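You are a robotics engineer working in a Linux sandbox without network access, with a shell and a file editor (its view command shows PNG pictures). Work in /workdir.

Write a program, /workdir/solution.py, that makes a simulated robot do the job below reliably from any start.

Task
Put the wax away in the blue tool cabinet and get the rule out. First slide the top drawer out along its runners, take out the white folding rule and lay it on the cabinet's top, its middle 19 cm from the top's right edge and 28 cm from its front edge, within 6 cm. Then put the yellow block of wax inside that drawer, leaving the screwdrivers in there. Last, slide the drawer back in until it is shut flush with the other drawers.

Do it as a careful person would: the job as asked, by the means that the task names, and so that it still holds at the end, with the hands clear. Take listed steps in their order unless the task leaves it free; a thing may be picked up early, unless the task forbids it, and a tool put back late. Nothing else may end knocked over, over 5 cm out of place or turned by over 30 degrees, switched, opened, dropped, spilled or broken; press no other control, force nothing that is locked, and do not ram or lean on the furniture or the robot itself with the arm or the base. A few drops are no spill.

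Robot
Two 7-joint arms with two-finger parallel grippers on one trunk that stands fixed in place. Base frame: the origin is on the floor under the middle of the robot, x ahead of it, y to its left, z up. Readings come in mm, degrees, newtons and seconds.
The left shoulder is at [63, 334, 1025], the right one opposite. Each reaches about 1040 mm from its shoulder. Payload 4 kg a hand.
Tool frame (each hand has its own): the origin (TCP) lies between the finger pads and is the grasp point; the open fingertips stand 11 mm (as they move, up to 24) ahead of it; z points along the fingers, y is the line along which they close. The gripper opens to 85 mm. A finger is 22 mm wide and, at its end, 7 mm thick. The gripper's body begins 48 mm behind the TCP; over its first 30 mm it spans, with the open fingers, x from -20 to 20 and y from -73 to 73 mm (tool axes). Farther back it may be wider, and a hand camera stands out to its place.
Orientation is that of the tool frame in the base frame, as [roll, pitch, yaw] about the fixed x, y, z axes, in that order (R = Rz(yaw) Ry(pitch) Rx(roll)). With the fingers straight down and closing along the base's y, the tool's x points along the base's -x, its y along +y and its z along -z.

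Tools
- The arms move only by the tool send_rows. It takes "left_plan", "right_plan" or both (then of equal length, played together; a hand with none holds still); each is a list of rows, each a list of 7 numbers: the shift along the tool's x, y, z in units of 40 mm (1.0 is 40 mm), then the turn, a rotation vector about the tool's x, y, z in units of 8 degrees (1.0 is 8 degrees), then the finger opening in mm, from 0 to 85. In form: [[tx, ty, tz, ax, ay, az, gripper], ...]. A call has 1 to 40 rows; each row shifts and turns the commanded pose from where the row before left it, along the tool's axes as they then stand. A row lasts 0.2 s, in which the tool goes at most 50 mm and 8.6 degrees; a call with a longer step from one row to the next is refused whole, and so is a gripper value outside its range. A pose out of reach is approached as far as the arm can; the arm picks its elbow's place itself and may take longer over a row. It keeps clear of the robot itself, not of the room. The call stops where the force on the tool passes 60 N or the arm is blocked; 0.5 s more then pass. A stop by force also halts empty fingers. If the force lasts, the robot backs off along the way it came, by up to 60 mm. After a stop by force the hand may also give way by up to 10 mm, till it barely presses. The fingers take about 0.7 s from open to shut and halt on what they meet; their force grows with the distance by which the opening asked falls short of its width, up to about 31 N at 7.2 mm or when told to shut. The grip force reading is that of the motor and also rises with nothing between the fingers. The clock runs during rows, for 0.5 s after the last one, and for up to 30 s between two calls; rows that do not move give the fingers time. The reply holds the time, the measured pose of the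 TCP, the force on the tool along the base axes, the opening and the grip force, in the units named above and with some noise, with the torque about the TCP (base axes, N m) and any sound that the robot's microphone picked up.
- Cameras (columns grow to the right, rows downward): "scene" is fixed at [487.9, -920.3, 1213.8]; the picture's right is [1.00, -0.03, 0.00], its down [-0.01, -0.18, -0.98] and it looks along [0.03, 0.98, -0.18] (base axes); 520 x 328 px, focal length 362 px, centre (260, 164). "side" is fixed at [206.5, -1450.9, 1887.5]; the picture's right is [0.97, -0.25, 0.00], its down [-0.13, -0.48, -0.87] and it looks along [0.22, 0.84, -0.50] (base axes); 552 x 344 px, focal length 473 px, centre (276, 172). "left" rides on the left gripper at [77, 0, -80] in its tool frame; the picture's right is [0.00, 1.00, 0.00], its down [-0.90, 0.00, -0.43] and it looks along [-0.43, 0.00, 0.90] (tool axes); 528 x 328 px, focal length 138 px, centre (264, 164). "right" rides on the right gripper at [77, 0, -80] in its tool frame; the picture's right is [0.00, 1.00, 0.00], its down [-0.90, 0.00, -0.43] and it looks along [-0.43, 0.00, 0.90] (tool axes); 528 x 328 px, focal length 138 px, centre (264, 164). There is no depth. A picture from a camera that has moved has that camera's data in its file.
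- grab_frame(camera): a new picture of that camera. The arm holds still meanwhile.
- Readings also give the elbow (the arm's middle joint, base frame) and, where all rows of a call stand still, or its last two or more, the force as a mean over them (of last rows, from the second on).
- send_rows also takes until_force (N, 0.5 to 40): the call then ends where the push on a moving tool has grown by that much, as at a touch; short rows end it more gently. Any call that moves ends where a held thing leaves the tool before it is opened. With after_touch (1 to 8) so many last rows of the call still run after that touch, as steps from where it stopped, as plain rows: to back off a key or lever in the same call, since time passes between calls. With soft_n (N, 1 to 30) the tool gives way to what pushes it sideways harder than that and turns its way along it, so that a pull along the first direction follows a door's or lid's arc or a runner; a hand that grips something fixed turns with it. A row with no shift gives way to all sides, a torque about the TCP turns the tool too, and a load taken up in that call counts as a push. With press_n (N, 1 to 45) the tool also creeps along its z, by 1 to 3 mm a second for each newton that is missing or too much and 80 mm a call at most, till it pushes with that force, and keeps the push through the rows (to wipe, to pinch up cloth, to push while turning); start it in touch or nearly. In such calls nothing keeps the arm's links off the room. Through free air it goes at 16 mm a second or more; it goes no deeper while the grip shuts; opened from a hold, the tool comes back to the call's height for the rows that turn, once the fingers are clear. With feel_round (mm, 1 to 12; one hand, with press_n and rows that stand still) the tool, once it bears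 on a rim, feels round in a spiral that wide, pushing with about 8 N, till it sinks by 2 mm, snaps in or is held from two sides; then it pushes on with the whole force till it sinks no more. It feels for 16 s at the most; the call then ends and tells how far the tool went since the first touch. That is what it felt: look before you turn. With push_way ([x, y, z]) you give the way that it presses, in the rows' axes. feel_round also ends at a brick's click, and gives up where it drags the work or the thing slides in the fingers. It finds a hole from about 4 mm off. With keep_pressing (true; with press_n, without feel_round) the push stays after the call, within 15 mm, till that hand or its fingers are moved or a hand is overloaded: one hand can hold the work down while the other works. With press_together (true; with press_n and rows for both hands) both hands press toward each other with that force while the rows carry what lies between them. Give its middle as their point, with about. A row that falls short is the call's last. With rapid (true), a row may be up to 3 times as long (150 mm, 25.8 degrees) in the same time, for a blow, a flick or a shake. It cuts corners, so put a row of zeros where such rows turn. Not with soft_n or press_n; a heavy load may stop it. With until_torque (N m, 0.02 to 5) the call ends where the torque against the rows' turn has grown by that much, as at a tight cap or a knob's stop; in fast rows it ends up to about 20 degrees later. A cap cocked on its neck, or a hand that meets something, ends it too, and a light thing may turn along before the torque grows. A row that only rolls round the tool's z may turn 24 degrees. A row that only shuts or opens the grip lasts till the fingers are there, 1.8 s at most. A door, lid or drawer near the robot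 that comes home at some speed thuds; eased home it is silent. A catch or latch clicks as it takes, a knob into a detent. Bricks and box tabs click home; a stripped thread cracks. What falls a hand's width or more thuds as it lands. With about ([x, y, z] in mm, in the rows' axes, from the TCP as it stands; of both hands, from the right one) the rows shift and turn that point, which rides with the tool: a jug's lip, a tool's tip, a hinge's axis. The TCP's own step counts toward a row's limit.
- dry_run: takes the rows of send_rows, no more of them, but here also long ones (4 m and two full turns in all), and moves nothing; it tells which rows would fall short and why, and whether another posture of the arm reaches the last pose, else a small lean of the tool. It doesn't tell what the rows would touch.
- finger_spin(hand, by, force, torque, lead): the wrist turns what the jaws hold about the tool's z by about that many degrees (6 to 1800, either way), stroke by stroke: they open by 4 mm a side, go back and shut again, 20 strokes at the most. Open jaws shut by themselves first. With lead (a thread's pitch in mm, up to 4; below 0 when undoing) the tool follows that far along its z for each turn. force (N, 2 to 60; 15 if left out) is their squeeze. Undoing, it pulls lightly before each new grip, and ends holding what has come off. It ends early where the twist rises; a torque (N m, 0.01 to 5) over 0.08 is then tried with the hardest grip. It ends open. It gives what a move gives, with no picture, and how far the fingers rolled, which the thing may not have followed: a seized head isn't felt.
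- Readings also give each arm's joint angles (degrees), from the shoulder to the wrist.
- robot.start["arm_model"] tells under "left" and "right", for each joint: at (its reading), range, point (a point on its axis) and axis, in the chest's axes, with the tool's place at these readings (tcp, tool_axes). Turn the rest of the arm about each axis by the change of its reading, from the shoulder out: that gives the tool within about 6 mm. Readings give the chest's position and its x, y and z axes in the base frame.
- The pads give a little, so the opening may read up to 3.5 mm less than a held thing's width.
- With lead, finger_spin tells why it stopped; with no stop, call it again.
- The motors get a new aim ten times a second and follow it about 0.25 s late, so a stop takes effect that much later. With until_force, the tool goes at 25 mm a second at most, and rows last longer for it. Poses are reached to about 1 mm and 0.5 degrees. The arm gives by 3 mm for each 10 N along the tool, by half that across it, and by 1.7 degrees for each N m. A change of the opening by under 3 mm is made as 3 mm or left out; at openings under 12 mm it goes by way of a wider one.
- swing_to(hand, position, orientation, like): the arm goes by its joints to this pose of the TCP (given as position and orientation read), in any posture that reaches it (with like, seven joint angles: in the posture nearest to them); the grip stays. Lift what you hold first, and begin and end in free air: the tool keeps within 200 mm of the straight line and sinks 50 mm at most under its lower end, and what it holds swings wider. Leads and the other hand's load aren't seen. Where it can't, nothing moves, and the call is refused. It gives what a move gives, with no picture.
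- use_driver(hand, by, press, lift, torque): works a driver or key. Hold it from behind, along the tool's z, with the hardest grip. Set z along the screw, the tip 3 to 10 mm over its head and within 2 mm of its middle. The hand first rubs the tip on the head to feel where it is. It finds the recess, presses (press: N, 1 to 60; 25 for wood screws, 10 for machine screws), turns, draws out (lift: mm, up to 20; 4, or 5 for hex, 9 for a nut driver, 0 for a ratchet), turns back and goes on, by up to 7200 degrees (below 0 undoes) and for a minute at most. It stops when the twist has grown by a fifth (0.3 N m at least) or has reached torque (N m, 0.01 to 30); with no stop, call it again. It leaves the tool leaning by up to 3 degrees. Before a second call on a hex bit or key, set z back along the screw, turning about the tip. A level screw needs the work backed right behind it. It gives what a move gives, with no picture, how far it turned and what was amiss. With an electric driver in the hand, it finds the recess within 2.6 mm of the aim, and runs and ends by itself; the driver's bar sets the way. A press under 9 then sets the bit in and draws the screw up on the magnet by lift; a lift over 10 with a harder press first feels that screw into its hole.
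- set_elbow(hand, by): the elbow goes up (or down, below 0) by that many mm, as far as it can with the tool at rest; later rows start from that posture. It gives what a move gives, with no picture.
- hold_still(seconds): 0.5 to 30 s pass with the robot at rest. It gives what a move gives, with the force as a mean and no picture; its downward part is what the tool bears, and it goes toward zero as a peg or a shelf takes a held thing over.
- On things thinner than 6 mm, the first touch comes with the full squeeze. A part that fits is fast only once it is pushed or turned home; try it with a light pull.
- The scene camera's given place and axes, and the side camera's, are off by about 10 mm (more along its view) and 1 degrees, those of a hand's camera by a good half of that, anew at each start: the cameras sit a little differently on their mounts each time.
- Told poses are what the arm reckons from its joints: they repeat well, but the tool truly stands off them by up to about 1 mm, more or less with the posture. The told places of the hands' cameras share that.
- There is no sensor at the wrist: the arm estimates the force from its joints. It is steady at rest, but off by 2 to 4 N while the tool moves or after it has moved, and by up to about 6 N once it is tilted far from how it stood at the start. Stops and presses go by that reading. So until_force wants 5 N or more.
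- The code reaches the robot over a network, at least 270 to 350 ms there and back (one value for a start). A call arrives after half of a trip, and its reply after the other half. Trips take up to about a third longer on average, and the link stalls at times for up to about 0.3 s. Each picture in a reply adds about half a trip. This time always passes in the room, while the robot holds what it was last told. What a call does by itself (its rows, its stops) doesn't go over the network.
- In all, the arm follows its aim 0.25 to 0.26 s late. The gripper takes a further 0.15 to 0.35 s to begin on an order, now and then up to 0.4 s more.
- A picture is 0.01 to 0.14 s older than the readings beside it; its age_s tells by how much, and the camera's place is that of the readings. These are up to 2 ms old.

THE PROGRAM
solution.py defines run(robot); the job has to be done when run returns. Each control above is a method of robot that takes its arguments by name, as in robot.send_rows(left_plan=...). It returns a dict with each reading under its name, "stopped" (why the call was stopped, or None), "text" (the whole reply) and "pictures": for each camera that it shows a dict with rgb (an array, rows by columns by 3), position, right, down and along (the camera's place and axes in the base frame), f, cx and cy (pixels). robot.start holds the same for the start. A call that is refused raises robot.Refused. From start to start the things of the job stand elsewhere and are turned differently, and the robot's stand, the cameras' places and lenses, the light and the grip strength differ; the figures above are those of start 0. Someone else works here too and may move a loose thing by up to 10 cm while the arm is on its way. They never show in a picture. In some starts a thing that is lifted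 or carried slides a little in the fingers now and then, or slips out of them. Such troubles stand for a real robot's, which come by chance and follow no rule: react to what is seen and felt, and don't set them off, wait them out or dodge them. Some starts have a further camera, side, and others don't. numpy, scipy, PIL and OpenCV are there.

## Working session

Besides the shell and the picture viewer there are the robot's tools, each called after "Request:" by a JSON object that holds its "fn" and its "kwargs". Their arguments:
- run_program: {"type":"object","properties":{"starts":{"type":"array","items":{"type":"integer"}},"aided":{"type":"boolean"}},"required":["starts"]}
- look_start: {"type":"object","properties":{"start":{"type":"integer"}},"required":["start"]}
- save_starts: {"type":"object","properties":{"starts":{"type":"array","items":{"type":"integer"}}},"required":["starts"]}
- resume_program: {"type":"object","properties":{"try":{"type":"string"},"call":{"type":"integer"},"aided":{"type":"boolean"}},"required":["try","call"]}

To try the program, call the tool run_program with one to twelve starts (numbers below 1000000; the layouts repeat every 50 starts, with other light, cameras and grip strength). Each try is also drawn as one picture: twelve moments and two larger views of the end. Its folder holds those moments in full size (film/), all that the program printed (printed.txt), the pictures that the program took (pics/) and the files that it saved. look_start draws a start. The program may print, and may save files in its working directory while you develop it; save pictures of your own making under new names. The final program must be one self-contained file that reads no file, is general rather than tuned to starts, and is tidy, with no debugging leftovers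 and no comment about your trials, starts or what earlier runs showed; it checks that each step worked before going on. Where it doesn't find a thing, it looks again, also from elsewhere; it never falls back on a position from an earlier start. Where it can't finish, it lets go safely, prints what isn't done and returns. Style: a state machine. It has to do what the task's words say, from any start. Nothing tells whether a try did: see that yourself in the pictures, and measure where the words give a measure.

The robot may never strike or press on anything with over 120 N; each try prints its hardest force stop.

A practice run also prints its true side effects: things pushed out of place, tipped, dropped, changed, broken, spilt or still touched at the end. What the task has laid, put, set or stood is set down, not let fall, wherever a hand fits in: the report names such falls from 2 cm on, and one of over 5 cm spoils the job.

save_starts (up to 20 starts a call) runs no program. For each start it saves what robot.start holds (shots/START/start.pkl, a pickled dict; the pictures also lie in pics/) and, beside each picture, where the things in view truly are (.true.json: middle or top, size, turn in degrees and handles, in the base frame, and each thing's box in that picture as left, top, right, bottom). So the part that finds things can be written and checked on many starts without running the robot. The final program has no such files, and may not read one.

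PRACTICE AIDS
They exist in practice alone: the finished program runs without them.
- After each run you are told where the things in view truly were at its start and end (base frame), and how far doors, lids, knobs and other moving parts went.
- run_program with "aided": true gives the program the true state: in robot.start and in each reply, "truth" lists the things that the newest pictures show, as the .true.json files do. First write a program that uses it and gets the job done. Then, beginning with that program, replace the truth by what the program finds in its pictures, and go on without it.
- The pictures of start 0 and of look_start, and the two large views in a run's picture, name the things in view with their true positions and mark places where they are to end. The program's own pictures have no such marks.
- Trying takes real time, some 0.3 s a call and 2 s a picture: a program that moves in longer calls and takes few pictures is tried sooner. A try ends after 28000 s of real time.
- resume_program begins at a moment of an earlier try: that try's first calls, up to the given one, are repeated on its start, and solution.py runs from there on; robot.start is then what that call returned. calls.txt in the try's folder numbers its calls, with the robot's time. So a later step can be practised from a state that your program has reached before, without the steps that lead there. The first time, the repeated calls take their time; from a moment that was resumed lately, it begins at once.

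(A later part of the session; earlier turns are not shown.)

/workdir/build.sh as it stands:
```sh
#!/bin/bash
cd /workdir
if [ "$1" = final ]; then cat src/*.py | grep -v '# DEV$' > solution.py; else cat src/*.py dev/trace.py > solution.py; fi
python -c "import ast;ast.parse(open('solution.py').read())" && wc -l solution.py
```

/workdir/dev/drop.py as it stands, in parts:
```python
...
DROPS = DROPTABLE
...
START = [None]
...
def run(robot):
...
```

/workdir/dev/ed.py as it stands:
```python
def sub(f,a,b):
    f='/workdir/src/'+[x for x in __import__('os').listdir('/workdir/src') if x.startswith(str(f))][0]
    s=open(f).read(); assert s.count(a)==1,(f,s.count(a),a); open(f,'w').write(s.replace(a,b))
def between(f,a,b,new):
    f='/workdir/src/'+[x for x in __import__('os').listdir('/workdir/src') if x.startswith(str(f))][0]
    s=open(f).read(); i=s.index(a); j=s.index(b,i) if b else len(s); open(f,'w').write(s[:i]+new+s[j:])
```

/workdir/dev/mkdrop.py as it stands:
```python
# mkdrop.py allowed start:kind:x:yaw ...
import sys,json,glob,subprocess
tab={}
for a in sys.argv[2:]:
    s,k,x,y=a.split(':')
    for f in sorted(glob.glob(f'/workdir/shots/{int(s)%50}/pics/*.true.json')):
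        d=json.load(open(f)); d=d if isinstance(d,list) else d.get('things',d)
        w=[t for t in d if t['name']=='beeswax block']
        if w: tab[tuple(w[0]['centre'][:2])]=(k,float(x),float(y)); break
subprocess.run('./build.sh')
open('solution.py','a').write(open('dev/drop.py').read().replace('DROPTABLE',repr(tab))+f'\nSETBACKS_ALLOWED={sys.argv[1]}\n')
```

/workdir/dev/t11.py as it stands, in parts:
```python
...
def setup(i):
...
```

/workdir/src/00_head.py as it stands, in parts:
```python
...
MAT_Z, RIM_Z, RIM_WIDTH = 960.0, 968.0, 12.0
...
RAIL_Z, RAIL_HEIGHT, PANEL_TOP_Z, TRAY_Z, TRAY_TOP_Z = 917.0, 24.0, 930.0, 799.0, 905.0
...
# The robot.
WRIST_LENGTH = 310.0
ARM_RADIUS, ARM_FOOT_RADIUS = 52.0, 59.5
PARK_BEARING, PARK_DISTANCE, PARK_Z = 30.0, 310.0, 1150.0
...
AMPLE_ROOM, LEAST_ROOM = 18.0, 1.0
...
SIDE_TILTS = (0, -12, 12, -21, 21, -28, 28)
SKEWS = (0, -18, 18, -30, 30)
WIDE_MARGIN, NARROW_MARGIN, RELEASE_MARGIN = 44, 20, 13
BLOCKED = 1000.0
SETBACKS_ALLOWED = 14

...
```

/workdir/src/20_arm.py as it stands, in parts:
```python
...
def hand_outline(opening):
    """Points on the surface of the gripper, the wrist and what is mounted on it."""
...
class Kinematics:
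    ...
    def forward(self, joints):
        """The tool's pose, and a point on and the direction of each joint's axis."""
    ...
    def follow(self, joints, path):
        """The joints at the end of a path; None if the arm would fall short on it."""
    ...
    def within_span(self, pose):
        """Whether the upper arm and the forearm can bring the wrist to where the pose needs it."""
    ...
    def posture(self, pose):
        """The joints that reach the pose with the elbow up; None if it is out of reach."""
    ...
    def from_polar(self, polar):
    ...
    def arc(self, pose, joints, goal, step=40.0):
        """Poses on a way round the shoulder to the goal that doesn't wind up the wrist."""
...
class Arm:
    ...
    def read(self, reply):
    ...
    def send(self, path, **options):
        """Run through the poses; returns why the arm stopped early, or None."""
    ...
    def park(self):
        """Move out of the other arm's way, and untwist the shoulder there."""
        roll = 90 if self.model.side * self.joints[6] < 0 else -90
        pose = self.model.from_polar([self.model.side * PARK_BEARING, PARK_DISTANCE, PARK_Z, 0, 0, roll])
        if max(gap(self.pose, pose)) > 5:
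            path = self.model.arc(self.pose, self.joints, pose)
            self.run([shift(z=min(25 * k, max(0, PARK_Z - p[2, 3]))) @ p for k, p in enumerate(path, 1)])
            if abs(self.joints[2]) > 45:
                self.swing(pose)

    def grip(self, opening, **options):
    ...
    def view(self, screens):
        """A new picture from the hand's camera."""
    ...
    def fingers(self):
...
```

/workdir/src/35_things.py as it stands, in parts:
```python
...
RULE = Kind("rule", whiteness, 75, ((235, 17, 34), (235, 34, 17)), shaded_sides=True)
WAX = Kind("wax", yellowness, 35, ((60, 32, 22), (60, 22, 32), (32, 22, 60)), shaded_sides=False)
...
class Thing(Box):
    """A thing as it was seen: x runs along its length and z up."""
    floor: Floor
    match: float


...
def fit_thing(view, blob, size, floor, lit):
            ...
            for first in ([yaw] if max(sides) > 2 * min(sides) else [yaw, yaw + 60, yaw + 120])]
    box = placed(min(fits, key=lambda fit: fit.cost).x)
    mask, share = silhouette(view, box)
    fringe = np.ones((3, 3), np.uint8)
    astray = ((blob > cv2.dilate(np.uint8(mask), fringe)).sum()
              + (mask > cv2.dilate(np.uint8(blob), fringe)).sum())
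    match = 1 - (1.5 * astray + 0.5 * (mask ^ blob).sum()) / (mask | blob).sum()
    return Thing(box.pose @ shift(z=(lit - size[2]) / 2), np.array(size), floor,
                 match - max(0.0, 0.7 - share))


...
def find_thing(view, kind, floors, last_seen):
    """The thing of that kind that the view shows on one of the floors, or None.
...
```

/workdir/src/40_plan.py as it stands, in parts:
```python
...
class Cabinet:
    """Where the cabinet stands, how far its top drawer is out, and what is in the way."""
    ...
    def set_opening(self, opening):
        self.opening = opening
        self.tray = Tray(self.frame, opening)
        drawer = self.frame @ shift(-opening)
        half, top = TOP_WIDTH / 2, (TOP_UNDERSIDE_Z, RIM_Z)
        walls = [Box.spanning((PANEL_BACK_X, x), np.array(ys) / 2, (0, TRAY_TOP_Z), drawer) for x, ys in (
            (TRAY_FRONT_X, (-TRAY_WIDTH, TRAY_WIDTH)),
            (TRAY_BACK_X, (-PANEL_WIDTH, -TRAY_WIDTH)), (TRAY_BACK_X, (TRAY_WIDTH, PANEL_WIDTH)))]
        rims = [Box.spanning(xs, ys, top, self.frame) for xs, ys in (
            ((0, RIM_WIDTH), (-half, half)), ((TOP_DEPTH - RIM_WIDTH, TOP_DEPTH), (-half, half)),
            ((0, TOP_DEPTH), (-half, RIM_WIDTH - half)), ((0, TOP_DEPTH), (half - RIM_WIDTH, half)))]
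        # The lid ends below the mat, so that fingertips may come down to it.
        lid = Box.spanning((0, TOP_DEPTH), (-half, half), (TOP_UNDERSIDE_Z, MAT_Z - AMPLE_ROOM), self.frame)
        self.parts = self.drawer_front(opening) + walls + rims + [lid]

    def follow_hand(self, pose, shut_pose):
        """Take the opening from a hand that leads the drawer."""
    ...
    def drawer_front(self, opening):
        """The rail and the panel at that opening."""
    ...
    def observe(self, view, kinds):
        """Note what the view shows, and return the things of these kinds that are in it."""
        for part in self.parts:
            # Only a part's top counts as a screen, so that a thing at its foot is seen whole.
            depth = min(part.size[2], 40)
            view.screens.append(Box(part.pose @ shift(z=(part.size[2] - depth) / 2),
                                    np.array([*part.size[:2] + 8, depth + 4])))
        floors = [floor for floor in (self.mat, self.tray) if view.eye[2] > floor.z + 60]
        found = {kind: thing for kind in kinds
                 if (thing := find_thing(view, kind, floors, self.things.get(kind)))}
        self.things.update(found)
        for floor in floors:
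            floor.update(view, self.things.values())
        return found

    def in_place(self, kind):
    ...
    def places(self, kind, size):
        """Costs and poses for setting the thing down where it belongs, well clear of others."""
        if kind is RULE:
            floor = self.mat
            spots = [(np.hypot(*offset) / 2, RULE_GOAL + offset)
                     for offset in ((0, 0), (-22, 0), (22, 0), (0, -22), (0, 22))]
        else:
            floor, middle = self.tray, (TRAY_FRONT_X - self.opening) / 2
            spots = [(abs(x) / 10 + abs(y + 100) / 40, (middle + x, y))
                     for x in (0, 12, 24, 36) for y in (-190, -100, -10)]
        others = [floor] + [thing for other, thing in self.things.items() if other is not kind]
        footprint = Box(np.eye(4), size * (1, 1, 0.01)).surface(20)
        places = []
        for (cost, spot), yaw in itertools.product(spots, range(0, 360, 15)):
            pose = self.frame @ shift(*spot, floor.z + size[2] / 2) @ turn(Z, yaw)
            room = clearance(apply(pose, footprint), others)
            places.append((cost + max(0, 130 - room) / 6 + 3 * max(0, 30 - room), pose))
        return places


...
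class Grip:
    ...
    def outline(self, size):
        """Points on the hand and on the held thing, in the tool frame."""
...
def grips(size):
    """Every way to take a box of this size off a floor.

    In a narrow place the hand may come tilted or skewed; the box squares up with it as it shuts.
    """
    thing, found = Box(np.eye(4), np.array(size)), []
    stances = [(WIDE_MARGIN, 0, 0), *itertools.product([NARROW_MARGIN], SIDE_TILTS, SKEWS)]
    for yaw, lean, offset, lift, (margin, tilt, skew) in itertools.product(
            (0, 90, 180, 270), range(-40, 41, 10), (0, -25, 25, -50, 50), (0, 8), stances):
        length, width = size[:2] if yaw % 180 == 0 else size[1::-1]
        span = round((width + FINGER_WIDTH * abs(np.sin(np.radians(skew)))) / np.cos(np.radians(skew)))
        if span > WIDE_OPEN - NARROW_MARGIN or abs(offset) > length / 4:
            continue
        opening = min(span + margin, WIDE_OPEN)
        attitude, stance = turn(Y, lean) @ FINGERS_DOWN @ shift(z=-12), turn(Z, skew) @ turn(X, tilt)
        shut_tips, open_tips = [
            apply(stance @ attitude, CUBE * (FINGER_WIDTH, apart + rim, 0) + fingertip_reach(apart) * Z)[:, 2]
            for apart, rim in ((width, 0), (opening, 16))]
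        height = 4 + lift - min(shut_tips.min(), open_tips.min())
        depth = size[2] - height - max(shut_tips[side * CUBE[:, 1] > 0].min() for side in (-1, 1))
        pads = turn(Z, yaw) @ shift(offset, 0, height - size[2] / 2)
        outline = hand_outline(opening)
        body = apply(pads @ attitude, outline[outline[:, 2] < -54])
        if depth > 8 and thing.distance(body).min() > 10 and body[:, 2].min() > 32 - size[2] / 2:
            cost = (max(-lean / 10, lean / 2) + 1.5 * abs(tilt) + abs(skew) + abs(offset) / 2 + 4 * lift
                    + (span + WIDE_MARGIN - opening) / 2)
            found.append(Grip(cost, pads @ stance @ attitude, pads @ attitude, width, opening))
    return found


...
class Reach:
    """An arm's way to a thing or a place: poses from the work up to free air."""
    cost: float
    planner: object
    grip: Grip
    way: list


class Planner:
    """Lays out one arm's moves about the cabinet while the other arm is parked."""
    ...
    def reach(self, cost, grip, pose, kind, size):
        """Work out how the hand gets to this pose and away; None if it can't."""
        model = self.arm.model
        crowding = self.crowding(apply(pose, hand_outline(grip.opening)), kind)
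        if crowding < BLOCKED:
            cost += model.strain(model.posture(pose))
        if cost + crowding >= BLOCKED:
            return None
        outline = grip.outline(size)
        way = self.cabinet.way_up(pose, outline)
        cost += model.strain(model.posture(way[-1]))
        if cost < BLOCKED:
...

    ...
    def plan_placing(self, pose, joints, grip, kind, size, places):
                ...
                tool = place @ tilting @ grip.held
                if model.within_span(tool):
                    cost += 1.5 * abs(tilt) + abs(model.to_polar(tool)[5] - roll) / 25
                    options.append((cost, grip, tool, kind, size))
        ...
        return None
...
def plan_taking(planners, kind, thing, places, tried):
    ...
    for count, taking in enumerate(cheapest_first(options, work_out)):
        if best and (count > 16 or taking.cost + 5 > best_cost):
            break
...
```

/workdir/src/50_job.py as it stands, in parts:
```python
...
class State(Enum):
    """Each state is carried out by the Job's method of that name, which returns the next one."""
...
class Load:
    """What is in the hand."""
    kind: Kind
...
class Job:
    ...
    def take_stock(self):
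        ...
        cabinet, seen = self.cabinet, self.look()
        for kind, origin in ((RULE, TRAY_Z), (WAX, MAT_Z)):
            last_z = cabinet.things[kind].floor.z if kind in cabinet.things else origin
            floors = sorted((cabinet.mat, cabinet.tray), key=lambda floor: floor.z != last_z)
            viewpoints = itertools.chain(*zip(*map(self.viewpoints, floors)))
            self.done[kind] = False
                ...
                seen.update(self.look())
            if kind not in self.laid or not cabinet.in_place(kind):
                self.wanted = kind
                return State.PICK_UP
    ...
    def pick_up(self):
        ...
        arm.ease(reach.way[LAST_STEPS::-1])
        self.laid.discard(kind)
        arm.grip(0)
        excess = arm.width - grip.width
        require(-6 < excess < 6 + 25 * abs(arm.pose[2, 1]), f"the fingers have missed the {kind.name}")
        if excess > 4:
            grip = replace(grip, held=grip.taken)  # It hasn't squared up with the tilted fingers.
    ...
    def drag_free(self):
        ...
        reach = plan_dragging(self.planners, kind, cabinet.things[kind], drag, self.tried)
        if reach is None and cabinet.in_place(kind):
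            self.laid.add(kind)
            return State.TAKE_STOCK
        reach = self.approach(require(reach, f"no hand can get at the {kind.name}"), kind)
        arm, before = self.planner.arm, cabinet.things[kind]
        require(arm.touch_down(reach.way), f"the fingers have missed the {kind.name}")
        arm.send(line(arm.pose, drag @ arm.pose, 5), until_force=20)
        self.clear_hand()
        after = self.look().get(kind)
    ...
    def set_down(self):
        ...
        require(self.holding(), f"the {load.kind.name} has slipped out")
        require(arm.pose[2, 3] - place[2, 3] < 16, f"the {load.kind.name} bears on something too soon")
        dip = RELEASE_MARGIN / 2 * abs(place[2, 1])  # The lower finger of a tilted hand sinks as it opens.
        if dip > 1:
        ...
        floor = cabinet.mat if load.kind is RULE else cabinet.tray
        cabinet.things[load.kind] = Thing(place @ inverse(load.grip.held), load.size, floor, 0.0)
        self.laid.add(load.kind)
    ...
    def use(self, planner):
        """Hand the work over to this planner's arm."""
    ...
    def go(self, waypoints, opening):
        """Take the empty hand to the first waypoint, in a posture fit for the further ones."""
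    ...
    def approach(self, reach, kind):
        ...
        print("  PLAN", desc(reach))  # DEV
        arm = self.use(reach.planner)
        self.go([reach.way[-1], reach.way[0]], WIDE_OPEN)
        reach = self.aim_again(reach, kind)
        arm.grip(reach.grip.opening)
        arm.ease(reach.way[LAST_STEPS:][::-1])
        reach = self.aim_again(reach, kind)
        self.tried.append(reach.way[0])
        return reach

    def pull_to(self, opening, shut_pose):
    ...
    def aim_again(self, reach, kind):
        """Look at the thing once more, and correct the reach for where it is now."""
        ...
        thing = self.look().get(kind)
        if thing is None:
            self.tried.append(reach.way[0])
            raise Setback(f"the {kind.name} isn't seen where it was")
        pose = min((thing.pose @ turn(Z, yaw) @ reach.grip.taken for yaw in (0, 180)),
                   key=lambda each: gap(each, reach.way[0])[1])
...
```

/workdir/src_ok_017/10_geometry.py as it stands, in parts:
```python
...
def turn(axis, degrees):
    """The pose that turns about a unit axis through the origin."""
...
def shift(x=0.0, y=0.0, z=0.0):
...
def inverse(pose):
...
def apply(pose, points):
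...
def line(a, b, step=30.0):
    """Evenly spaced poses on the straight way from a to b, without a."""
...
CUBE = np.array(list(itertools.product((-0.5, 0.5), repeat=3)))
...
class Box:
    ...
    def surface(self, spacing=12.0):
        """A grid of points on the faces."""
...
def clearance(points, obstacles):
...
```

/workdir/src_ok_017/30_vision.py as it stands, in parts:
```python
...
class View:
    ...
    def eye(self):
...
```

```bash
cd /workdir && ./build.sh; for s in 5 14 70 67 58; do python dev/s.py 020_start$s v | grep -v 'FRAME\|PULLED\|OPENING\|SHUT' | sed 's/ clutter.*//; s/ (.* hand): the force on the tool changed by as much as was asked.*/ FORCE/' | awk -v s=$s '/^==/{p=0;k=($2=="020_start" s); if(k)print} k&&/DROP/{p=1} p&&n++<26' | cut -c1-150; done
```

```text
1606 solution.py
== 020_start5
 DROP rule -22.0 0.0
SET_DOWN: dropped on purpose
 SEEN #11 rule [-143 -243 808] yaw 0 m0.87 [235 34 17] err [0 2 0] 0
 PLAN r c130/g71 o72 r437 l(-38,-13) roll-71 aside0
PICK_UP: the left arm fell short
 SEEN #12 rule [-144 -243 808] yaw 0 m0.88 [235 34 17] err [-0 2 0] 0
 PLAN r c129/g71 o72 r437 l(-38,-13) roll-71 aside0
PICK_UP: the left arm fell short
 SEEN #13 rule [-144 -242 808] yaw 0 m0.88 [235 34 17] err [-1 2 0] 0
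 PLAN r c127/g71 o72 r436 l(-38,-13) roll-71 aside0
PICK_UP: the left arm fell short
 SEEN #14 rule [-144 -242 808] yaw 0 m0.88 [235 34 17] err [-0 2 0] 0
 PLAN r c125/g71 o72 r437 l(-38,-13) roll-71 aside0
PICK_UP: the left arm fell short
 SEEN #15 rule [-144 -243 808] yaw 0 m0.87 [235 34 17] err [-1 1 0] 0 wax [ 60 -56 990] yaw 53 m0.77 [32 22 60] err [ -9 -10 19] 7
 PLAN l c142/g71 o72 r443 l(-40,2) roll-93 aside0
 SEEN #16 rule [-144 -243 808] yaw 180 m0.78 [235 34 17] err [-0 2 0] -0
 SEEN #17
PICK_UP: the rule isn't seen where it was
Not done: the rule isn't in its place on the top; the wax isn't in the drawer; the drawer hasn't been shut.
== 020_start14
 DROP wax 10.0 10.0
SET_DOWN: dropped on purpose
 SEEN #18 wax [ 16 -68 971] yaw 12 m0.98 err [-5 -4 -7] -1
 SEEN #19 rule [ 261 -154 977] yaw 165 m0.96 err [-2 -2 0] -0 wax [ 13 -65 971] yaw 12 m0.97 err [-8 -1 -7] -1
 PLAN l c13/g10 o85 r506 l(0,-0) roll131 aside0
 SEEN #20 wax [ 25 -69 971] yaw 18 m0.96 err [ 4 -5 -7] 5
 SEEN #21 wax [ 25 -69 971] yaw 18 m0.96 err [ 3 -5 -7] 5
 PLAN l c0/g10 o73 r400 l(0,-0) roll135 aside0
 284.9 l _drop_run<ease 344,47,1004 F 1,-2,-2 w 52.1 heard: thud stopped in row 6 (left hand): the held thing left the tool
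SET_DOWN: stopped in row 6 (left hand): the held thing left the tool; the commanded pose is now the measured one
 SEEN #22 wax [-135 -72 815] yaw 6 m0.86 [60 22 32] err [ 2 -3 0] -0
 SEEN #23 rule [ 261 -154 977] yaw 165 m0.96 err [-1 -2 0] -0 wax [-143 -69 810] yaw 11 m0.75 err [-6 1 -5] 5
 PLAN l c1/g0 o76 r380 l(0,0) roll-128 aside0
 SEEN #24 wax [-136 -70 815] yaw 5 m0.85 [60 22 32] err [1 0 0] -1
PICK_UP: the wax lies elsewhere now
 SEEN #25 wax [-136 -70 815] yaw 4 m0.85 [60 22 32] err [1 0 0] -2
 SEEN #26 rule [ 261 -154 977] yaw 165 m0.96 err [-1 -2 0] -0 wax [-142 -72 810] yaw 3 m0.81 err [-5 -2 -5] -3
 PLAN l c1/g0 o76 r383 l(0,0) roll-135 aside0
 SEEN #27 wax [-135 -70 815] yaw 6 m0.86 [60 22 32] err [2 0 0] 0
PICK_UP: the wax lies elsewhere now
 SEEN #28 wax [-135 -70 815] yaw 6 m0.87 [60 22 32] err [ 2 -0 0] -0
 SEEN #29 rule [ 261 -154 977] yaw 165 m0.96 err [-1 -2 0] -0 wax [-143 -72 810] yaw 4 m0.80 err [-7 -2 -5] -2
 PLAN l c1/g0 o76 r382 l(0,0) roll-134 aside0
 SEEN #30 wax [-135 -70 815] yaw 5 m0.88 [60 22 32] err [1 0 0] -1
PICK_UP: the wax lies elsewhere now
Not done: the wax isn't in the drawer; the drawer hasn't been shut.
== 020_start70
 DROP rule 40.0 20.0
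SET_DOWN: dropped on purpose
 PLAN r c0/g3 o30 r755 l(-11,-28) roll-21 aside0
 162.5 r touch_down<set_down 762,-53,1017 F -1,0,2 w 16.8 stopped in row 9 FORCE
SET_DOWN: the rule bears on something too soon
 PLAN r c0/g3 o30 r755 l(-11,-28) roll-21 aside0
 171.1 r touch_down<set_down 763,-52,1017 F 1,-1,2 w 16.8 stopped in row 8 FORCE
SET_DOWN: the rule bears on something too soon
 PLAN r c0/g3 o30 r755 l(-11,-28) roll-21 aside0
 179.7 r touch_down<set_down 763,-52,1017 F 0,1,3 w 16.8 stopped in row 8 FORCE
SET_DOWN: the rule bears on something too soon
 PLAN r c0/g3 o30 r755 l(-11,-28) roll-21 aside0
 188.2 r touch_down<set_down 762,-52,1017 F -1,0,2 w 16.8 stopped in row 8 FORCE
SET_DOWN: the rule bears on something too soon
 PLAN r c0/g3 o30 r755 l(-11,-28) roll-21 aside0
 196.7 r touch_down<set_down 762,-52,1017 F 0,0,3 w 16.8 stopped in row 8 FORCE
SET_DOWN: the rule bears on something too soon
 198.4 r unload<withdraw 762,-52,1017 F 0,-1,2 w 16.8 stopped in row 4 FORCE
Not done: the rule isn't in its place on the top; the wax isn't in the drawer; the drawer hasn't been shut.
== 020_start67
 DROP drag [199.4 0 ]
 PLAN r c15/g15 o0 r483 l(-26,-15) roll31 aside0
 SEEN #9 rule [-165 -18 816] yaw 88 m0.97 err [-1 -1 0] 0 wax [ 76 78 971] yaw 172 m0.93 err [ 3 -1 0] -1
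 SEEN #10 rule [-168 -18 816] yaw 87 m0.76 err [-4 -1 0] -1
 133.3 r touch_down<drag_free 314,80,856 F 0,1,1 w 0.0 stopped in row 17 FORCE
 SEEN #11 rule [-164 -17 816] yaw 88 m0.95 err [ 1 -2 0] 0 wax [ 74 78 971] yaw 173 m0.92 err [ 1 -1 0] -0
DRAG_FREE: the rule hasn't come along
 SEEN #12 rule [-164 -17 816] yaw 88 m0.95 err [ 1 -2 0] 0 wax [ 74 78 971] yaw 173 m0.92 err [ 1 -1 0] -0
 DROP drag [199.1 0 ]
 PLAN r c23/g8 o0 r486 l(-13,-8) roll31 aside0
 SEEN #13 rule [-165 -16 816] yaw 88 m0.97 err [ 0 -1 0] 0 wax [ 75 78 971] yaw 171 m0.88 err [ 2 -1 0] -2
 SEEN #14 rule [-164 -17 816] yaw 89 m0.93 err [ 1 -1 0] 1
 173.9 r touch_down<drag_free 321,81,857 F 0,0,0 w 0.0 stopped in row 16 FORCE
 SEEN #15 rule [-163 -17 816] yaw 88 m0.96 err [ 1 -2 0] 0 wax [ 73 78 971] yaw 172 m0.91 err [ 0 -1 0] -1
DRAG_FREE: the rule hasn't come along
 SEEN #16 rule [-163 -17 816] yaw 88 m0.97 err [ 1 -2 0] 0 wax [ 73 77 971] yaw 172 m0.91 err [ 0 -1 0] -1
 DROP drag [198.2 0 ]
 PLAN l c25/g22 o0 r356 l(31,-11) roll-44 aside0
 SEEN #17 rule [-163 -14 816] yaw 88 m0.98 err [0 1 0] 0
 SEEN #18 rule [-163 -8 816] yaw 88 m0.96 err [0 7 0] 0
 222.9 l touch_down<drag_free 318,94,857 F -1,-2,2 w 0.0 stopped in row 17 FORCE
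 SEEN #19 rule [-164 -16 816] yaw 88 m0.97 err [-0 -1 0] 0 wax [ 75 82 971] yaw 174 m0.97 err [2 3 0] 1
DRAG_FREE: the rule hasn't come along
 SEEN #20 rule [-164 -16 816] yaw 89 m0.95 err [ 0 -1 0] 1 wax [ 75 82 971] yaw 174 m0.96 err [3 3 0] 1
 PLAN l c10/g3 o61 r367 l(22,20) roll133 aside0
 SEEN #21 rule [-165 -17 816] yaw 88 m0.96 err [-1 -2 0] 0 wax [ 71 77 971] yaw 173 m0.88 err [-1 -1 0] -0
== 020_start58
 DROP drag [-83.1 0 ]
DRAG_FREE: no hand can get at the rule
 SEEN #9 rule [-207 -138 816] yaw 98 m0.96 err [ 0 -1 0] -1 wax [ 103 -233 971] yaw 41 m0.94 err [ 1 -3 0] -1
 DROP drag [-82.7 0 ]
DRAG_FREE: no hand can get at the rule
 SEEN #10 rule [-207 -138 816] yaw 98 m0.96 err [ 0 -1 0] -1 wax [ 103 -233 971] yaw 41 m0.94 err [ 1 -3 0] -1
 DROP drag [-82.8 0 ]
DRAG_FREE: no hand can get at the rule
 SEEN #11 rule [-207 -138 816] yaw 98 m0.96 err [ 0 -1 0] -1 wax [ 103 -233 971] yaw 41 m0.94 err [ 1 -3 0] -1
 PLAN l c23/g3 o61 r352 l(15,26) roll149 aside0
 SEEN #12 rule [-207 -138 816] yaw 99 m0.95 err [ 1 -1 0] -0
 SEEN #13 rule [-207 -139 816] yaw 98 m0.95 err [ 1 -3 0] -1
 PLAN l c7/g3 o30 r755 l(-12,-28) roll-24 aside0
 181.4 l touch_down<set_down 762,53,994 F 2,0,-1 w 16.8 stopped in row 15 FORCE
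 SEEN #14 rule [ 279 -152 977] yaw 135 m0.98 err [-3 1 0] -0
 SEEN #15 rule [ 280 -154 977] yaw 135 m0.99 err [-2 -2 0] -0 wax [ 98 -230 971] yaw 40 m0.92 err [-3 0 0] -2
 PLAN r c0/g0 o76 r604 l(-0,-0) roll10 aside0
 SEEN #16 wax [ 102 -231 971] yaw 42 m0.97 err [-0 -1 0] 0
 SEEN #17 wax [ 102 -230 971] yaw 42 m0.97 err [ 0 -1 0] -0
 PLAN r c0/g0 o45 r513 l(-0,-0) roll18 aside0
 240.8 r touch_down<set_down 343,99,827 F 0,0,2 w 32.0 stopped in row 16 FORCE
 SEEN #18 wax [-144 -101 810] yaw 75 m0.99 err [-0 -1 0] -0
 SEEN #19 rule [ 282 -154 977] yaw 135 m0.97 err [-0 -1 0] -0
 291.4 r shut_drawer 443,110,925 F -3,1,0 w 0.0 heard: click stopped in row 20 FORCE
The job is done.
```

```bash
cd /workdir && python - <<'E'
exec(open('dev/ed.py').read())
sub(50,'''        arm.send(line(arm.pose, drag @ arm.pose, 5), until_force=20)
''','''        arm.run([arm.pose] * 5 + line(arm.pose, drag @ arm.pose, 5),
                press_n=8, push_way=(-Z @ arm.pose[:3, :3]).tolist())
''')
sub(50,'''        for kind, origin in ((RULE, TRAY_Z), (WAX, MAT_Z)):
''','''        for kind, origin in ((RULE, TRAY_Z), (WAX, MAT_Z)):
            if self.done[kind] and kind not in seen and WAX not in self.laid:
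                continue  # It will be looked at again before the drawer is shut.
''')
sub(50,'''        self.laid.discard(kind)
        arm.grip(0)
''','''        self.laid.discard(kind)
        size = cabinet.things[kind].size
        cabinet.things[kind].seen_from = np.inf
        arm.grip(0)
''')
sub(50,'''        size = cabinet.things[kind].size
        cabinet.things[kind].seen_from = np.inf
''','''        cabinet.things[kind].seen_from = np.inf
''')
sub(35,'''    match: float
''','''    match: float = 0.0
    seen_from: float = np.inf

    def outweighs(self, other):
        """Whether this is a closer sight of the same thing that tells otherwise how it lies."""
        return (self.seen_from < other.seen_from - 20 and not np.array_equal(self.size, other.size)
                and np.linalg.norm(self.middle - other.middle) < 25)
''')
sub(35,"                 match - max(0.0, 0.7 - share))","                 match - max(0.0, 0.7 - share), np.linalg.norm(view.eye - box.middle))")
sub(50,"load.size, floor, 0.0)","load.size, floor)")
sub(40,'''        found = {kind: thing for kind in kinds
                 if (thing := find_thing(view, kind, floors, self.things.get(kind)))}
''','''        found = {}
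        for kind in kinds:
            known = self.things.get(kind)
            if thing := find_thing(view, kind, floors, known):
                found[kind] = known if known and known.outweighs(thing) else thing
''')
between(50,'''        if thing is None:
            self.tried.append''','''        pose = min((thing''','''        require(thing, f"the {kind.name} isn't seen where it was")
''')
sub(50,'''        arm = self.use(reach.planner)
        self.go(''','''        self.tried.append(reach.way[0])
        arm = self.use(reach.planner)
        self.go(''')
sub(50,'''        reach = self.aim_again(reach, kind)
        self.tried.append(reach.way[0])
        return reach
''','''        return self.aim_again(reach, kind)
''')
# early touch
sub(50,'''    grip: Grip


def require''','''    grip: Grip
    leeway: float = 0.0


def require''')
sub(50,'''    """What is in the hand."""''','''    """What is in the hand, and by how much it may have slid down in the fingers."""''')
sub(50,'''        require(arm.pose[2, 3] - place[2, 3] < 16, f"the {load.kind.name} bears on something too soon")
''','''        load.leeway += 16
        require(arm.pose[2, 3] - place[2, 3] < load.leeway, f"the {load.kind.name} bears too soon")
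''')
# righting the wax
sub(40,'''        """Costs and poses for setting the thing down where it belongs, well clear of others."""
''','''        """Costs and poses for setting the thing down where it belongs, well clear of others.

        Wax that has tumbled is set on an edge, from which it rolls onto its broad face.
        """
''')
between(40,'''        footprint = Box(np.eye(4), size * (1, 1, 0.01))''','''            room = clearance(apply(pose, footprint)''','''        footprint = Box(np.eye(4), size * (1, 1, 0.01)).surface(20)
        rolls = (-RIGHTING_ROLL, RIGHTING_ROLL) if kind is WAX and size[2] > size[1] else (0,)
        places = []
        for (cost, spot), yaw, roll in itertools.product(spots, range(0, 360, 15), rolls):
            height = apply(turn(X, roll), CUBE * size)[:, 2].max()
            pose = self.frame @ shift(*spot, floor.z + height) @ turn(Z, yaw) @ turn(X, roll)
''')
sub("00","SKEWS = (0, -18, 18, -30, 30)\n","SKEWS = (0, -18, 18, -30, 30)\nRIGHTING_ROLL = 55\n")
sub(40,'''                if model.within_span(tool):
''','''                jaws_level = abs(place[2] @ grip.held[:, 1]) < 0.5
                if jaws_level and model.within_span(tool):
''')
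sub(40,'''        self.parts = self.drawer_front(opening) + walls + rims + [lid]
''','''        self.parts = self.drawer_front(opening) + walls + rims + [lid]
        self.bottom = Box(shift(z=-AMPLE_ROOM) @ self.tray.area.pose, self.tray.area.size)
''')
sub(40,'''        self.bottom = Box(shift(z=-AMPLE_ROOM) @ self.tray.area.pose, self.tray.area.size)
''','')
sub(40,'''        crowding = self.crowding(apply(pose, hand_outline(grip.opening)), kind)
        if crowding < BLOCKED:
''','''        hand = hand_outline(grip.opening)
        heights = apply(pose, hand)[:, 2]
        if heights[hand[:, 2] < PALM_Z].min() < heights.min() + 20:
            return None
        crowding = self.crowding(apply(pose, hand), kind)
        if crowding < BLOCKED:
''')
sub(40,"outline[outline[:, 2] < -54])","outline[outline[:, 2] < PALM_Z])")
sub("00","WRIST_LENGTH = 310.0","WRIST_LENGTH, PALM_Z = 310.0, -54.0")
# park fallback
sub(20,'''            path = self.model.arc(self.pose, self.joints, pose)
            self.run([shift(z=min(25 * k, max(0, PARK_Z - p[2, 3]))) @ p for k, p in enumerate(path, 1)])
''','''            arc = self.model.arc(self.pose, self.joints, pose)
            path = [shift(z=np.clip(PARK_Z - p[2, 3], 0, 25 * k)) @ p for k, p in enumerate(arc, 1)]
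            if self.model.follow(self.joints, path) is None:
                path = [self.model.forward(joints)[0]
                        for joints in np.linspace(self.joints, self.model.posture(pose), 30)[1:]]
            self.run(path)
''')
E
./build.sh; OMP_NUM_THREADS=1 python dev/t19.py 5 w:1:-135,-70,5 w:1:-135,-70,80 w:2:-100,-170,45 > /tmp/a.txt & cd /workdir; OMP_NUM_THREADS=1 python dev/t19.py 4 w:1:-66,-70,5 w:1:-66,-70,80  w:1:-66,-70,45; wait; cat /tmp/a.txt
python - <<'E'
__name__='x'; exec(open('/workdir/dev/t11.py').read())
pl=setup(5)[3]; m=pl[0].arm.model; q=np.array([28,55,-28,27,5,117,133.])
pose=m.from_polar([30,310,1150,0,0,-90]); P=[m.forward(j)[0] for j in np.linspace(q,m.posture(pose),30)[1:]]
print([p[:3,3].round() for p in P[::4]], m.follow(q,P))
E
```

```text
1633 solution.py
w:1:-66,-70,5 | NONE 2s | l c75/g0 o0 r644 l(0,-0) roll113 aside-16 1s
w:1:-66,-70,80 | NONE 3s | l c75/g8 o0 r644 l(-15,-2) roll-82 aside-19 1s
w:1:-66,-70,45 | NONE 2s | l c65/g15 o0 r639 l(-20,-6) roll-119 aside-3 1s
w:1:-135,-70,5 | l c12/g12 o85 r357 l(15,13) roll130 aside0 3s | l c1/g0 o0 r355 l(-0,-0) roll39 aside0 0s
w:1:-135,-70,80 | r c12/g12 o85 r544 l(-19,-8) roll-68 aside0 2s | l c1/g0 o0 r355 l(0,-0) roll114 aside0 0s
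w:2:-100,-170,45 | r c2/g2 o76 r487 l(-20,1) roll-93 aside0 2s | l c0/g0 o0 r445 l(-0,-0) roll87 aside0 0s
[array([ 482.,  -18., 1052.]), array([ 509.,   61., 1079.]), array([ 521.,  146., 1102.]), array([ 514.,  232., 1122.]), array([ 489.,  313., 1137.]), array([ 447.,  386., 1147.]), array([ 392.,  444., 1151.]), array([ 328.,  485., 1150.])] [-27.3  -0.7   2.8  88.2  -0.   92.5  90.2]
```

```bash
cd /workdir && python - <<'E'
exec(open('dev/ed.py').read())
sub(40,'''        rolls = (-RIGHTING_ROLL, RIGHTING_ROLL) if kind is WAX and size[2] > size[1] else (0,)
        places = []
        for (cost, spot), yaw, roll in itertools.product(spots, range(0, 360, 15), rolls):
''','''        tumbled = kind is WAX and size[2] > size[1]
        roll_costs = {-RIGHTING_ROLL: 0, RIGHTING_ROLL: 0, 0: 200} if tumbled else {0: 0}
        places = []
        for (cost, spot), yaw, roll in itertools.product(spots, range(0, 360, 15), roll_costs):
''')
sub(40,"places.append((cost + max(0, 130 - room)","places.append((cost + roll_costs[roll] + max(0, 130 - room)")
sub(40,"(count > 16 or taking.cost + 5 > best_cost)","(count > 16 + (best_cost - taking.cost) / 4 or taking.cost + 5 > best_cost)")
sub(50,'''        if reach is None and cabinet.in_place(kind):
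            self.laid.add(kind)
            return State.TAKE_STOCK
''','')
sub(50,'''            if kind not in self.laid or not cabinet.in_place(kind):
''','''            # A thing that has merely fallen into its place is set down anew while tries are left.
            fallen = kind not in self.laid and self.setbacks < SETBACKS_ALLOWED - 4
            if fallen or not cabinet.in_place(kind):
''')
sub("00","SETBACKS_ALLOWED = 14","SETBACKS_ALLOWED = 20")
E
cat >> dev/drop.py <<'E'
_places = Cabinet.places
def _tip_places(self, kind, size):
    out = _places(self, kind, size)
    if DROPS[START[0]][0] == 'tip' and kind is WAX and not TIP:
        out = [(c, shift(z=7.8) @ p @ turn(X, r)) for c, p in out for r in (-68, 68)]
    return out
Cabinet.places = _tip_places
TIP = []
_set = Job.set_down
def _set_down(self):
    load = self.load; was = self.planner.arm.pose @ inverse(load.grip.held)
    state = _set(self)
    if DROPS[START[0]][0] == 'tip' and load.kind is WAX:
        now = self.cabinet.things[WAX].pose
        if not TIP: TIP.append(now[:3, 2]); self.laid.discard(WAX); print('  DROP tip')
        else: print('  UP', np.sign(was[:3, 1] @ TIP[0]) * now[2, 1])
    return state
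Job.set_down = _set_down
E
python dev/mkdrop.py 12 5:rule:-22:0 7:tip:0:0 14:tip:0:0 1:tip:0:0 3:tip:0:0 17:drag:35:0 8:drag:-272:0 20:rule:40:20
```

```text
1633 solution.py
```

Request:
{"fn": "run_program", "kwargs": {"starts": [5,57,64,51,53,67,58,70], "aided": true}}

```text
start 5: the program ran to its end; ended at 344 s after 127 calls; force stops 0; side effects: none; picture: runs/021_start5/film.png
truly, at the start (base frame, mm): top tool cabinet drawer middle [609.0, 200.0, 841.0], slid to 0.0 (shut 0.0, open 375.0); tool cabinet top top [718.0, 200.0, 960.0], turned -90.0 degrees; beeswax block middle [555.0, 153.0, 971.0], turned -134.0 degrees; safety goggles middle [699.0, 355.0, 997.0], turned -75.0 degrees
truly, at the end (base frame, mm): top tool cabinet drawer middle [294.0, 200.0, 841.0], slid to 315.1 (shut 0.0, open 375.0); folding rule middle [818.0, -38.0, 982.0], turned -60.0 degrees; tool cabinet top top [718.0, 200.0, 960.0], turned -90.0 degrees; beeswax block middle [555.0, 153.0, 971.0], turned -134.0 degrees; top tool cabinet drawer inside top [394.0, 200.0, 799.0], turned -90.0 degrees; stubby screwdriver middle [257.0, 389.0, 815.0], turned -65.0 degrees; safety goggles middle [699.0, 355.0, 997.0], turned -75.0 degrees; flat screwdriver middle [477.0, 299.0, 814.0], turned -95.0 degrees
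truly, parts that move: top tool cabinet drawer slides from 0 (shut) to 375 (open) mm: 0 at the start, 0 to 315.1 on the way, 315.1 at the end; second tool cabinet drawer slides from 0 (shut) to 375 (open) mm: 0 at the start, 0 to 0 on the way, 0 at the end; third tool cabinet drawer slides from 0 (shut) to 375 (open) mm: 0 at the start, 0 to 0 on the way, 0 at the end

start 57: the program ran to its end; ended at 406 s after 116 calls; force stops 0; side effects: wax tipped; picture: runs/021_start57/film.png
truly, at the start (base frame, mm): top tool cabinet drawer middle [659.0, 100.0, 841.0], slid to 0.0 (shut 0.0, open 375.0); tool cabinet top top [768.0, 100.0, 960.0], turned -90.0 degrees; beeswax block middle [601.0, -100.0, 971.0], turned 28.0 degrees; safety goggles middle [648.0, 200.0, 997.0], turned -75.0 degrees
truly, at the end (base frame, mm): top tool cabinet drawer middle [659.0, 100.0, 841.0], slid to -0.0 (shut 0.0, open 375.0); folding rule middle [821.0, -53.0, 977.0], turned 150.0 degrees; tool cabinet top top [768.0, 100.0, 960.0], turned -90.0 degrees; beeswax block middle [704.0, 8.0, 810.0], turned 29.0 degrees; safety goggles middle [648.0, 200.0, 997.0], turned -75.0 degrees
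truly, parts that move: top tool cabinet drawer slides from 0 (shut) to 375 (open) mm: 0 at the start, 0 to 315.6 on the way, -0 at the end; second tool cabinet drawer slides from 0 (shut) to 375 (open) mm: 0 at the start, 0 to 0 on the way, 0 at the end; third tool cabinet drawer slides from 0 (shut) to 375 (open) mm: 0 at the start, 0 to 0 on the way, 0 at the end

start 64: the program ran to its end; ended at 365 s after 104 calls; force stops 0; side effects: wax tipped; picture: runs/021_start64/film.png
truly, at the start (base frame, mm): top tool cabinet drawer middle [609.0, 150.0, 841.0], slid to 0.0 (shut 0.0, open 375.0); tool cabinet top top [718.0, 150.0, 960.0], turned -90.0 degrees; beeswax block middle [627.0, 166.0, 971.0], turned 15.0 degrees; safety goggles middle [699.0, 317.0, 997.0], turned -75.0 degrees
truly, at the end (base frame, mm): top tool cabinet drawer middle [609.0, 150.0, 841.0], slid to -0.0 (shut 0.0, open 375.0); folding rule middle [773.0, 0.0, 977.0], turned -180.0 degrees; tool cabinet top top [718.0, 150.0, 960.0], turned -90.0 degrees; beeswax block middle [656.0, 42.0, 810.0], turned -30.0 degrees; safety goggles middle [699.0, 317.0, 997.0], turned -75.0 degrees
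truly, parts that move: top tool cabinet drawer slides from 0 (shut) to 375 (open) mm: 0 at the start, 0 to 313.7 on the way, -0 at the end; second tool cabinet drawer slides from 0 (shut) to 375 (open) mm: 0 at the start, 0 to 0 on the way, 0 at the end; third tool cabinet drawer slides from 0 (shut) to 375 (open) mm: 0 at the start, 0 to 0 on the way, 0 at the end

start 51: the program ran to its end; ended at 360 s after 101 calls; force stops 0; side effects: wax tipped; picture: runs/021_start51/film.png
truly, at the start (base frame, mm): top tool cabinet drawer middle [609.0, 100.0, 841.0], slid to 0.0 (shut 0.0, open 375.0); tool cabinet top top [718.0, 100.0, 960.0], turned -90.0 degrees; beeswax block middle [524.0, 28.0, 971.0], turned -63.0 degrees; safety goggles middle [597.0, 200.0, 997.0], turned -75.0 degrees
truly, at the end (base frame, mm): top tool cabinet drawer middle [609.0, 100.0, 841.0], slid to -0.0 (shut 0.0, open 375.0); folding rule middle [767.0, -53.0, 977.0], turned 60.0 degrees; tool cabinet top top [718.0, 100.0, 960.0], turned -90.0 degrees; beeswax block middle [655.0, -8.0, 810.0], turned -30.0 degrees; safety goggles middle [597.0, 200.0, 997.0], turned -75.0 degrees
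truly, parts that move: top tool cabinet drawer slides from 0 (shut) to 375 (open) mm: 0 at the start, 0 to 314.7 on the way, -0 at the end; second tool cabinet drawer slides from 0 (shut) to 375 (open) mm: 0 at the start, 0 to 0 on the way, 0 at the end; third tool cabinet drawer slides from 0 (shut) to 375 (open) mm: 0 at the start, 0 to 0 on the way, 0 at the end

start 53: the program ran to its end; ended at 380 s after 104 calls; force stops 0; side effects: none; picture: runs/021_start53/film.png
truly, at the start (base frame, mm): top tool cabinet drawer middle [609.0, 200.0, 841.0], slid to 0.0 (shut 0.0, open 375.0); tool cabinet top top [718.0, 200.0, 960.0], turned -90.0 degrees; beeswax block middle [581.0, 24.0, 971.0], turned -76.0 degrees; safety goggles middle [663.0, 300.0, 997.0], turned -75.0 degrees
truly, at the end (base frame, mm): top tool cabinet drawer middle [609.0, 200.0, 841.0], slid to -0.0 (shut 0.0, open 375.0); folding rule middle [768.0, 48.0, 977.0], turned -45.0 degrees; tool cabinet top top [718.0, 200.0, 960.0], turned -90.0 degrees; beeswax block middle [657.0, 91.0, 810.0], turned -30.0 degrees; safety goggles middle [663.0, 300.0, 997.0], turned -75.0 degrees
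truly, parts that move: top tool cabinet drawer slides from 0 (shut) to 375 (open) mm: 0 at the start, 0 to 317.4 on the way, -0 at the end; second tool cabinet drawer slides from 0 (shut) to 375 (open) mm: 0 at the start, 0 to 0 on the way, 0 at the end; third tool cabinet drawer slides from 0 (shut) to 375 (open) mm: 0 at the start, 0 to 0 on the way, 0 at the end

start 67: the program ran to its end; ended at 333 s after 100 calls; force stops 0; side effects: none; picture: runs/021_start67/film.png
truly, at the start (base frame, mm): top tool cabinet drawer middle [609.0, 100.0, 841.0], slid to 0.0 (shut 0.0, open 375.0); tool cabinet top top [718.0, 100.0, 960.0], turned -90.0 degrees; beeswax block middle [560.0, 176.0, 971.0], turned -7.0 degrees; safety goggles middle [699.0, 328.0, 997.0], turned -75.0 degrees
truly, at the end (base frame, mm): top tool cabinet drawer middle [609.0, 100.0, 841.0], slid to -0.0 (shut 0.0, open 375.0); folding rule middle [771.0, -53.0, 968.0], turned 150.0 degrees; tool cabinet top top [718.0, 100.0, 960.0], turned -90.0 degrees; beeswax block middle [660.0, -4.0, 810.0], turned -45.0 degrees; safety goggles middle [699.0, 328.0, 997.0], turned -75.0 degrees
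truly, parts that move: top tool cabinet drawer slides from 0 (shut) to 375 (open) mm: 0 at the start, 0 to 314.6 on the way, -0 at the end; second tool cabinet drawer slides from 0 (shut) to 375 (open) mm: 0 at the start, 0 to 0 on the way, 0 at the end; third tool cabinet drawer slides from 0 (shut) to 375 (open) mm: 0 at the start, 0 to 0 on the way, 0 at the end

start 58: the program ran to its end; ended at 445 s after 130 calls; force stops 0; side effects: none; picture: runs/021_start58/film.png
truly, at the start (base frame, mm): top tool cabinet drawer middle [609.0, 200.0, 841.0], slid to 0.0 (shut 0.0, open 375.0); tool cabinet top top [718.0, 200.0, 960.0], turned -90.0 degrees; beeswax block middle [588.0, -31.0, 971.0], turned 42.0 degrees; safety goggles middle [699.0, 389.0, 997.0], turned -75.0 degrees
truly, at the end (base frame, mm): top tool cabinet drawer middle [609.0, 200.0, 841.0], slid to -0.0 (shut 0.0, open 375.0); folding rule middle [768.0, 46.0, 968.0], turned 120.0 degrees; tool cabinet top top [718.0, 200.0, 960.0], turned -90.0 degrees; beeswax block middle [658.0, 99.0, 810.0], turned 75.0 degrees; safety goggles middle [699.0, 389.0, 997.0], turned -75.0 degrees
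truly, parts that move: top tool cabinet drawer slides from 0 (shut) to 375 (open) mm: 0 at the start, 0 to 315.2 on the way, -0 at the end; second tool cabinet drawer slides from 0 (shut) to 375 (open) mm: 0 at the start, 0 to 0 on the way, 0 at the end; third tool cabinet drawer slides from 0 (shut) to 375 (open) mm: 0 at the start, 0 to 0 on the way, 0 at the end

start 70: the program ran to its end; ended at 336 s after 106 calls; force stops 0; side effects: none; picture: runs/021_start70/film.png
truly, at the start (base frame, mm): top tool cabinet drawer middle [609.0, 100.0, 841.0], slid to 0.0 (shut 0.0, open 375.0); tool cabinet top top [718.0, 100.0, 960.0], turned -90.0 degrees; beeswax block middle [529.0, 87.0, 971.0], turned -94.0 degrees; safety goggles middle [699.0, 322.0, 997.0], turned -75.0 degrees
truly, at the end (base frame, mm): top tool cabinet drawer middle [609.0, 100.0, 841.0], slid to -0.0 (shut 0.0, open 375.0); folding rule middle [757.0, -50.0, 977.0], turned -180.0 degrees; tool cabinet top top [718.0, 100.0, 960.0], turned -90.0 degrees; beeswax block middle [661.0, -4.0, 810.0], turned -120.0 degrees; safety goggles middle [699.0, 322.0, 997.0], turned -75.0 degrees
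truly, parts that move: top tool cabinet drawer slides from 0 (shut) to 375 (open) mm: 0 at the start, 0 to 316.4 on the way, -0 at the end; second tool cabinet drawer slides from 0 (shut) to 375 (open) mm: 0 at the start, 0 to 0 on the way, 0 at the end; third tool cabinet drawer slides from 0 (shut) to 375 (open) mm: 0 at the start, 0 to 0 on the way, 0 at the end
```

```bash
cd /workdir && ./build.sh; grep -H ' UP ' runs/021*/printed.txt; for s in 5 67 58; do python dev/s.py 021_start$s v | grep -v 'FRAME\|PULLED\|OPENING\|SHUT' | sed 's/ clutter.*//; s/ wax \[.*//; s/ (.* hand): the force on the tool changed by as much as was asked.*/ FORCE/' | awk -v s=$s '/^==/{p=0;k=($2=="021_start" s); if(k)print} k&&/DROP/{p=1} p&&n++<(s==5?34:14)' | cut -c1-150; done
```

```text
1633 solution.py
runs/021_start51/printed.txt:  UP -0.8191520442889918
runs/021_start53/printed.txt:  UP 0.8191520442889918
runs/021_start57/printed.txt:  UP -0.8191520442889918
runs/021_start64/printed.txt:  UP -0.8191520442889918
== 021_start5
 DROP rule -22.0 0.0
SET_DOWN: dropped on purpose
RECOVER: the left arm fell short
 PLAN l c7/g3 o30 r756 l(-19,-24) roll-38 aside0
 176.7 l touch_down<set_down 766,55,1015 F 1,0,1 w 16.7 stopped in row 9 FORCE
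SET_DOWN: the rule bears too soon
 PLAN l c3/g3 o30 r756 l(-19,-24) roll-38 aside0
 185.6 l touch_down<set_down 765,55,1014 F 0,1,0 w 16.7 stopped in row 9 FORCE
 SEEN #11
 SEEN #12 rule [ 325 -234 977] yaw 120 m0.89 err [-5 4 -5] 0
 PLAN l c21/g16 o61 r809 l(-23,-33) roll-35 aside0
 SEEN #13
PICK_UP: the rule isn't seen where it was
 SEEN #14
 SEEN #15 rule [ 327 -237 977] yaw 120 m0.82 err [-3 1 -5] -0
 PLAN l c27/g4 o61 r833 l(-23,-33) roll-34 aside0
 SEEN #16
PICK_UP: the rule isn't seen where it was
 SEEN #17
 SEEN #18 rule [ 325 -234 977] yaw 120 m0.87 err [-5 4 -5] 0
 PLAN l c32/g29 o61 r789 l(-24,-32) roll-36 aside0
 SEEN #19
PICK_UP: the rule isn't seen where it was
 SEEN #20
 SEEN #21 rule [ 329 -240 977] yaw 120 m0.87 err [-1 -2 -5] 0
 PLAN l c50/g16 o61 r816 l(-23,-33) roll-35 aside0
 SEEN #22
PICK_UP: the rule isn't seen where it was
 SEEN #23
 SEEN #24 rule [ 325 -234 977] yaw 120 m0.86 err [-5 4 -5] 0
 PLAN l c47/g4 o61 r830 l(-22,-33) roll-34 aside0
 SEEN #25
PICK_UP: the rule isn't seen where it was
 SEEN #26
== 021_start67
 DROP drag [197.6 0 ]
 PLAN r c15/g15 o0 r483 l(-26,-15) roll31 aside0
 SEEN #9 rule [-163 -19 816] yaw 88 m0.96 err [-0 -1 0] 0
 SEEN #10 rule [-162 -18 816] yaw 88 m0.87 err [ 1 -0 0] -0
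 135.9 r touch_down<drag_free 320,81,856 F 1,0,0 w 0.0 stopped in row 16 FORCE
 SEEN #11 rule [-85 -20 808] yaw 89 m0.87 [235 34 17] err [ 0 -3 0] 0
 SEEN #12 rule [-85 -20 808] yaw 89 m0.87 [235 34 17] err [ 0 -3 0] 0
 DROP drag [119.7 0 ]
DRAG_FREE: no hand can get at the rule
 SEEN #13 rule [-85 -20 808] yaw 89 m0.87 [235 34 17] err [ 0 -3 0] 0
 DROP drag [119.8 0 ]
DRAG_FREE: no hand can get at the rule
 SEEN #14 rule [-85 -20 808] yaw 89 m0.87 [235 34 17] err [ 0 -3 0] 0
 PLAN l c6/g3 o78 r423 l(-25,-17) roll-55 aside-5
== 021_start58
 DROP drag [-67.7 0 ]
 PLAN r c53/g38 o0 r414 l(32,9) roll39 aside0
 SEEN #9 rule [-204 -136 816] yaw 99 m0.93 err [1 0 0] -0
 SEEN #10 rule [-203 -137 816] yaw 98 m0.93 err [ 1 -1 0] -1
 128.3 r touch_down<drag_free 298,9,857 F -1,1,4 w 0.0 stopped in row 16 FORCE
 SEEN #11 rule [-265 -135 816] yaw 93 m0.94 err [ 1 -0 0] -0
 SEEN #12 rule [-265 -135 816] yaw 93 m0.93 err [ 1 -0 0] -0
 PLAN l c42/g15 o0 r314 l(-26,15) roll-29 aside8
 SEEN #13 rule [-266 -134 816] yaw 93 m0.95 err [-1 2 0] -0
 SEEN #14 rule [-268 -132 816] yaw 93 m0.93 err [-2 3 0] 0
 186.7 l touch_down<drag_free 225,68,855 F -3,-1,2 w 0.0 stopped in row 19 FORCE
 SEEN #15 rule [-203 -107 816] yaw 86 m0.95 err [-2 1 0] 0
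 SEEN #16 rule [-203 -107 816] yaw 86 m0.95 err [-2 1 0] 0
 PLAN l c21/g2 o61 r323 l(-15,-13) roll-48 aside1
```

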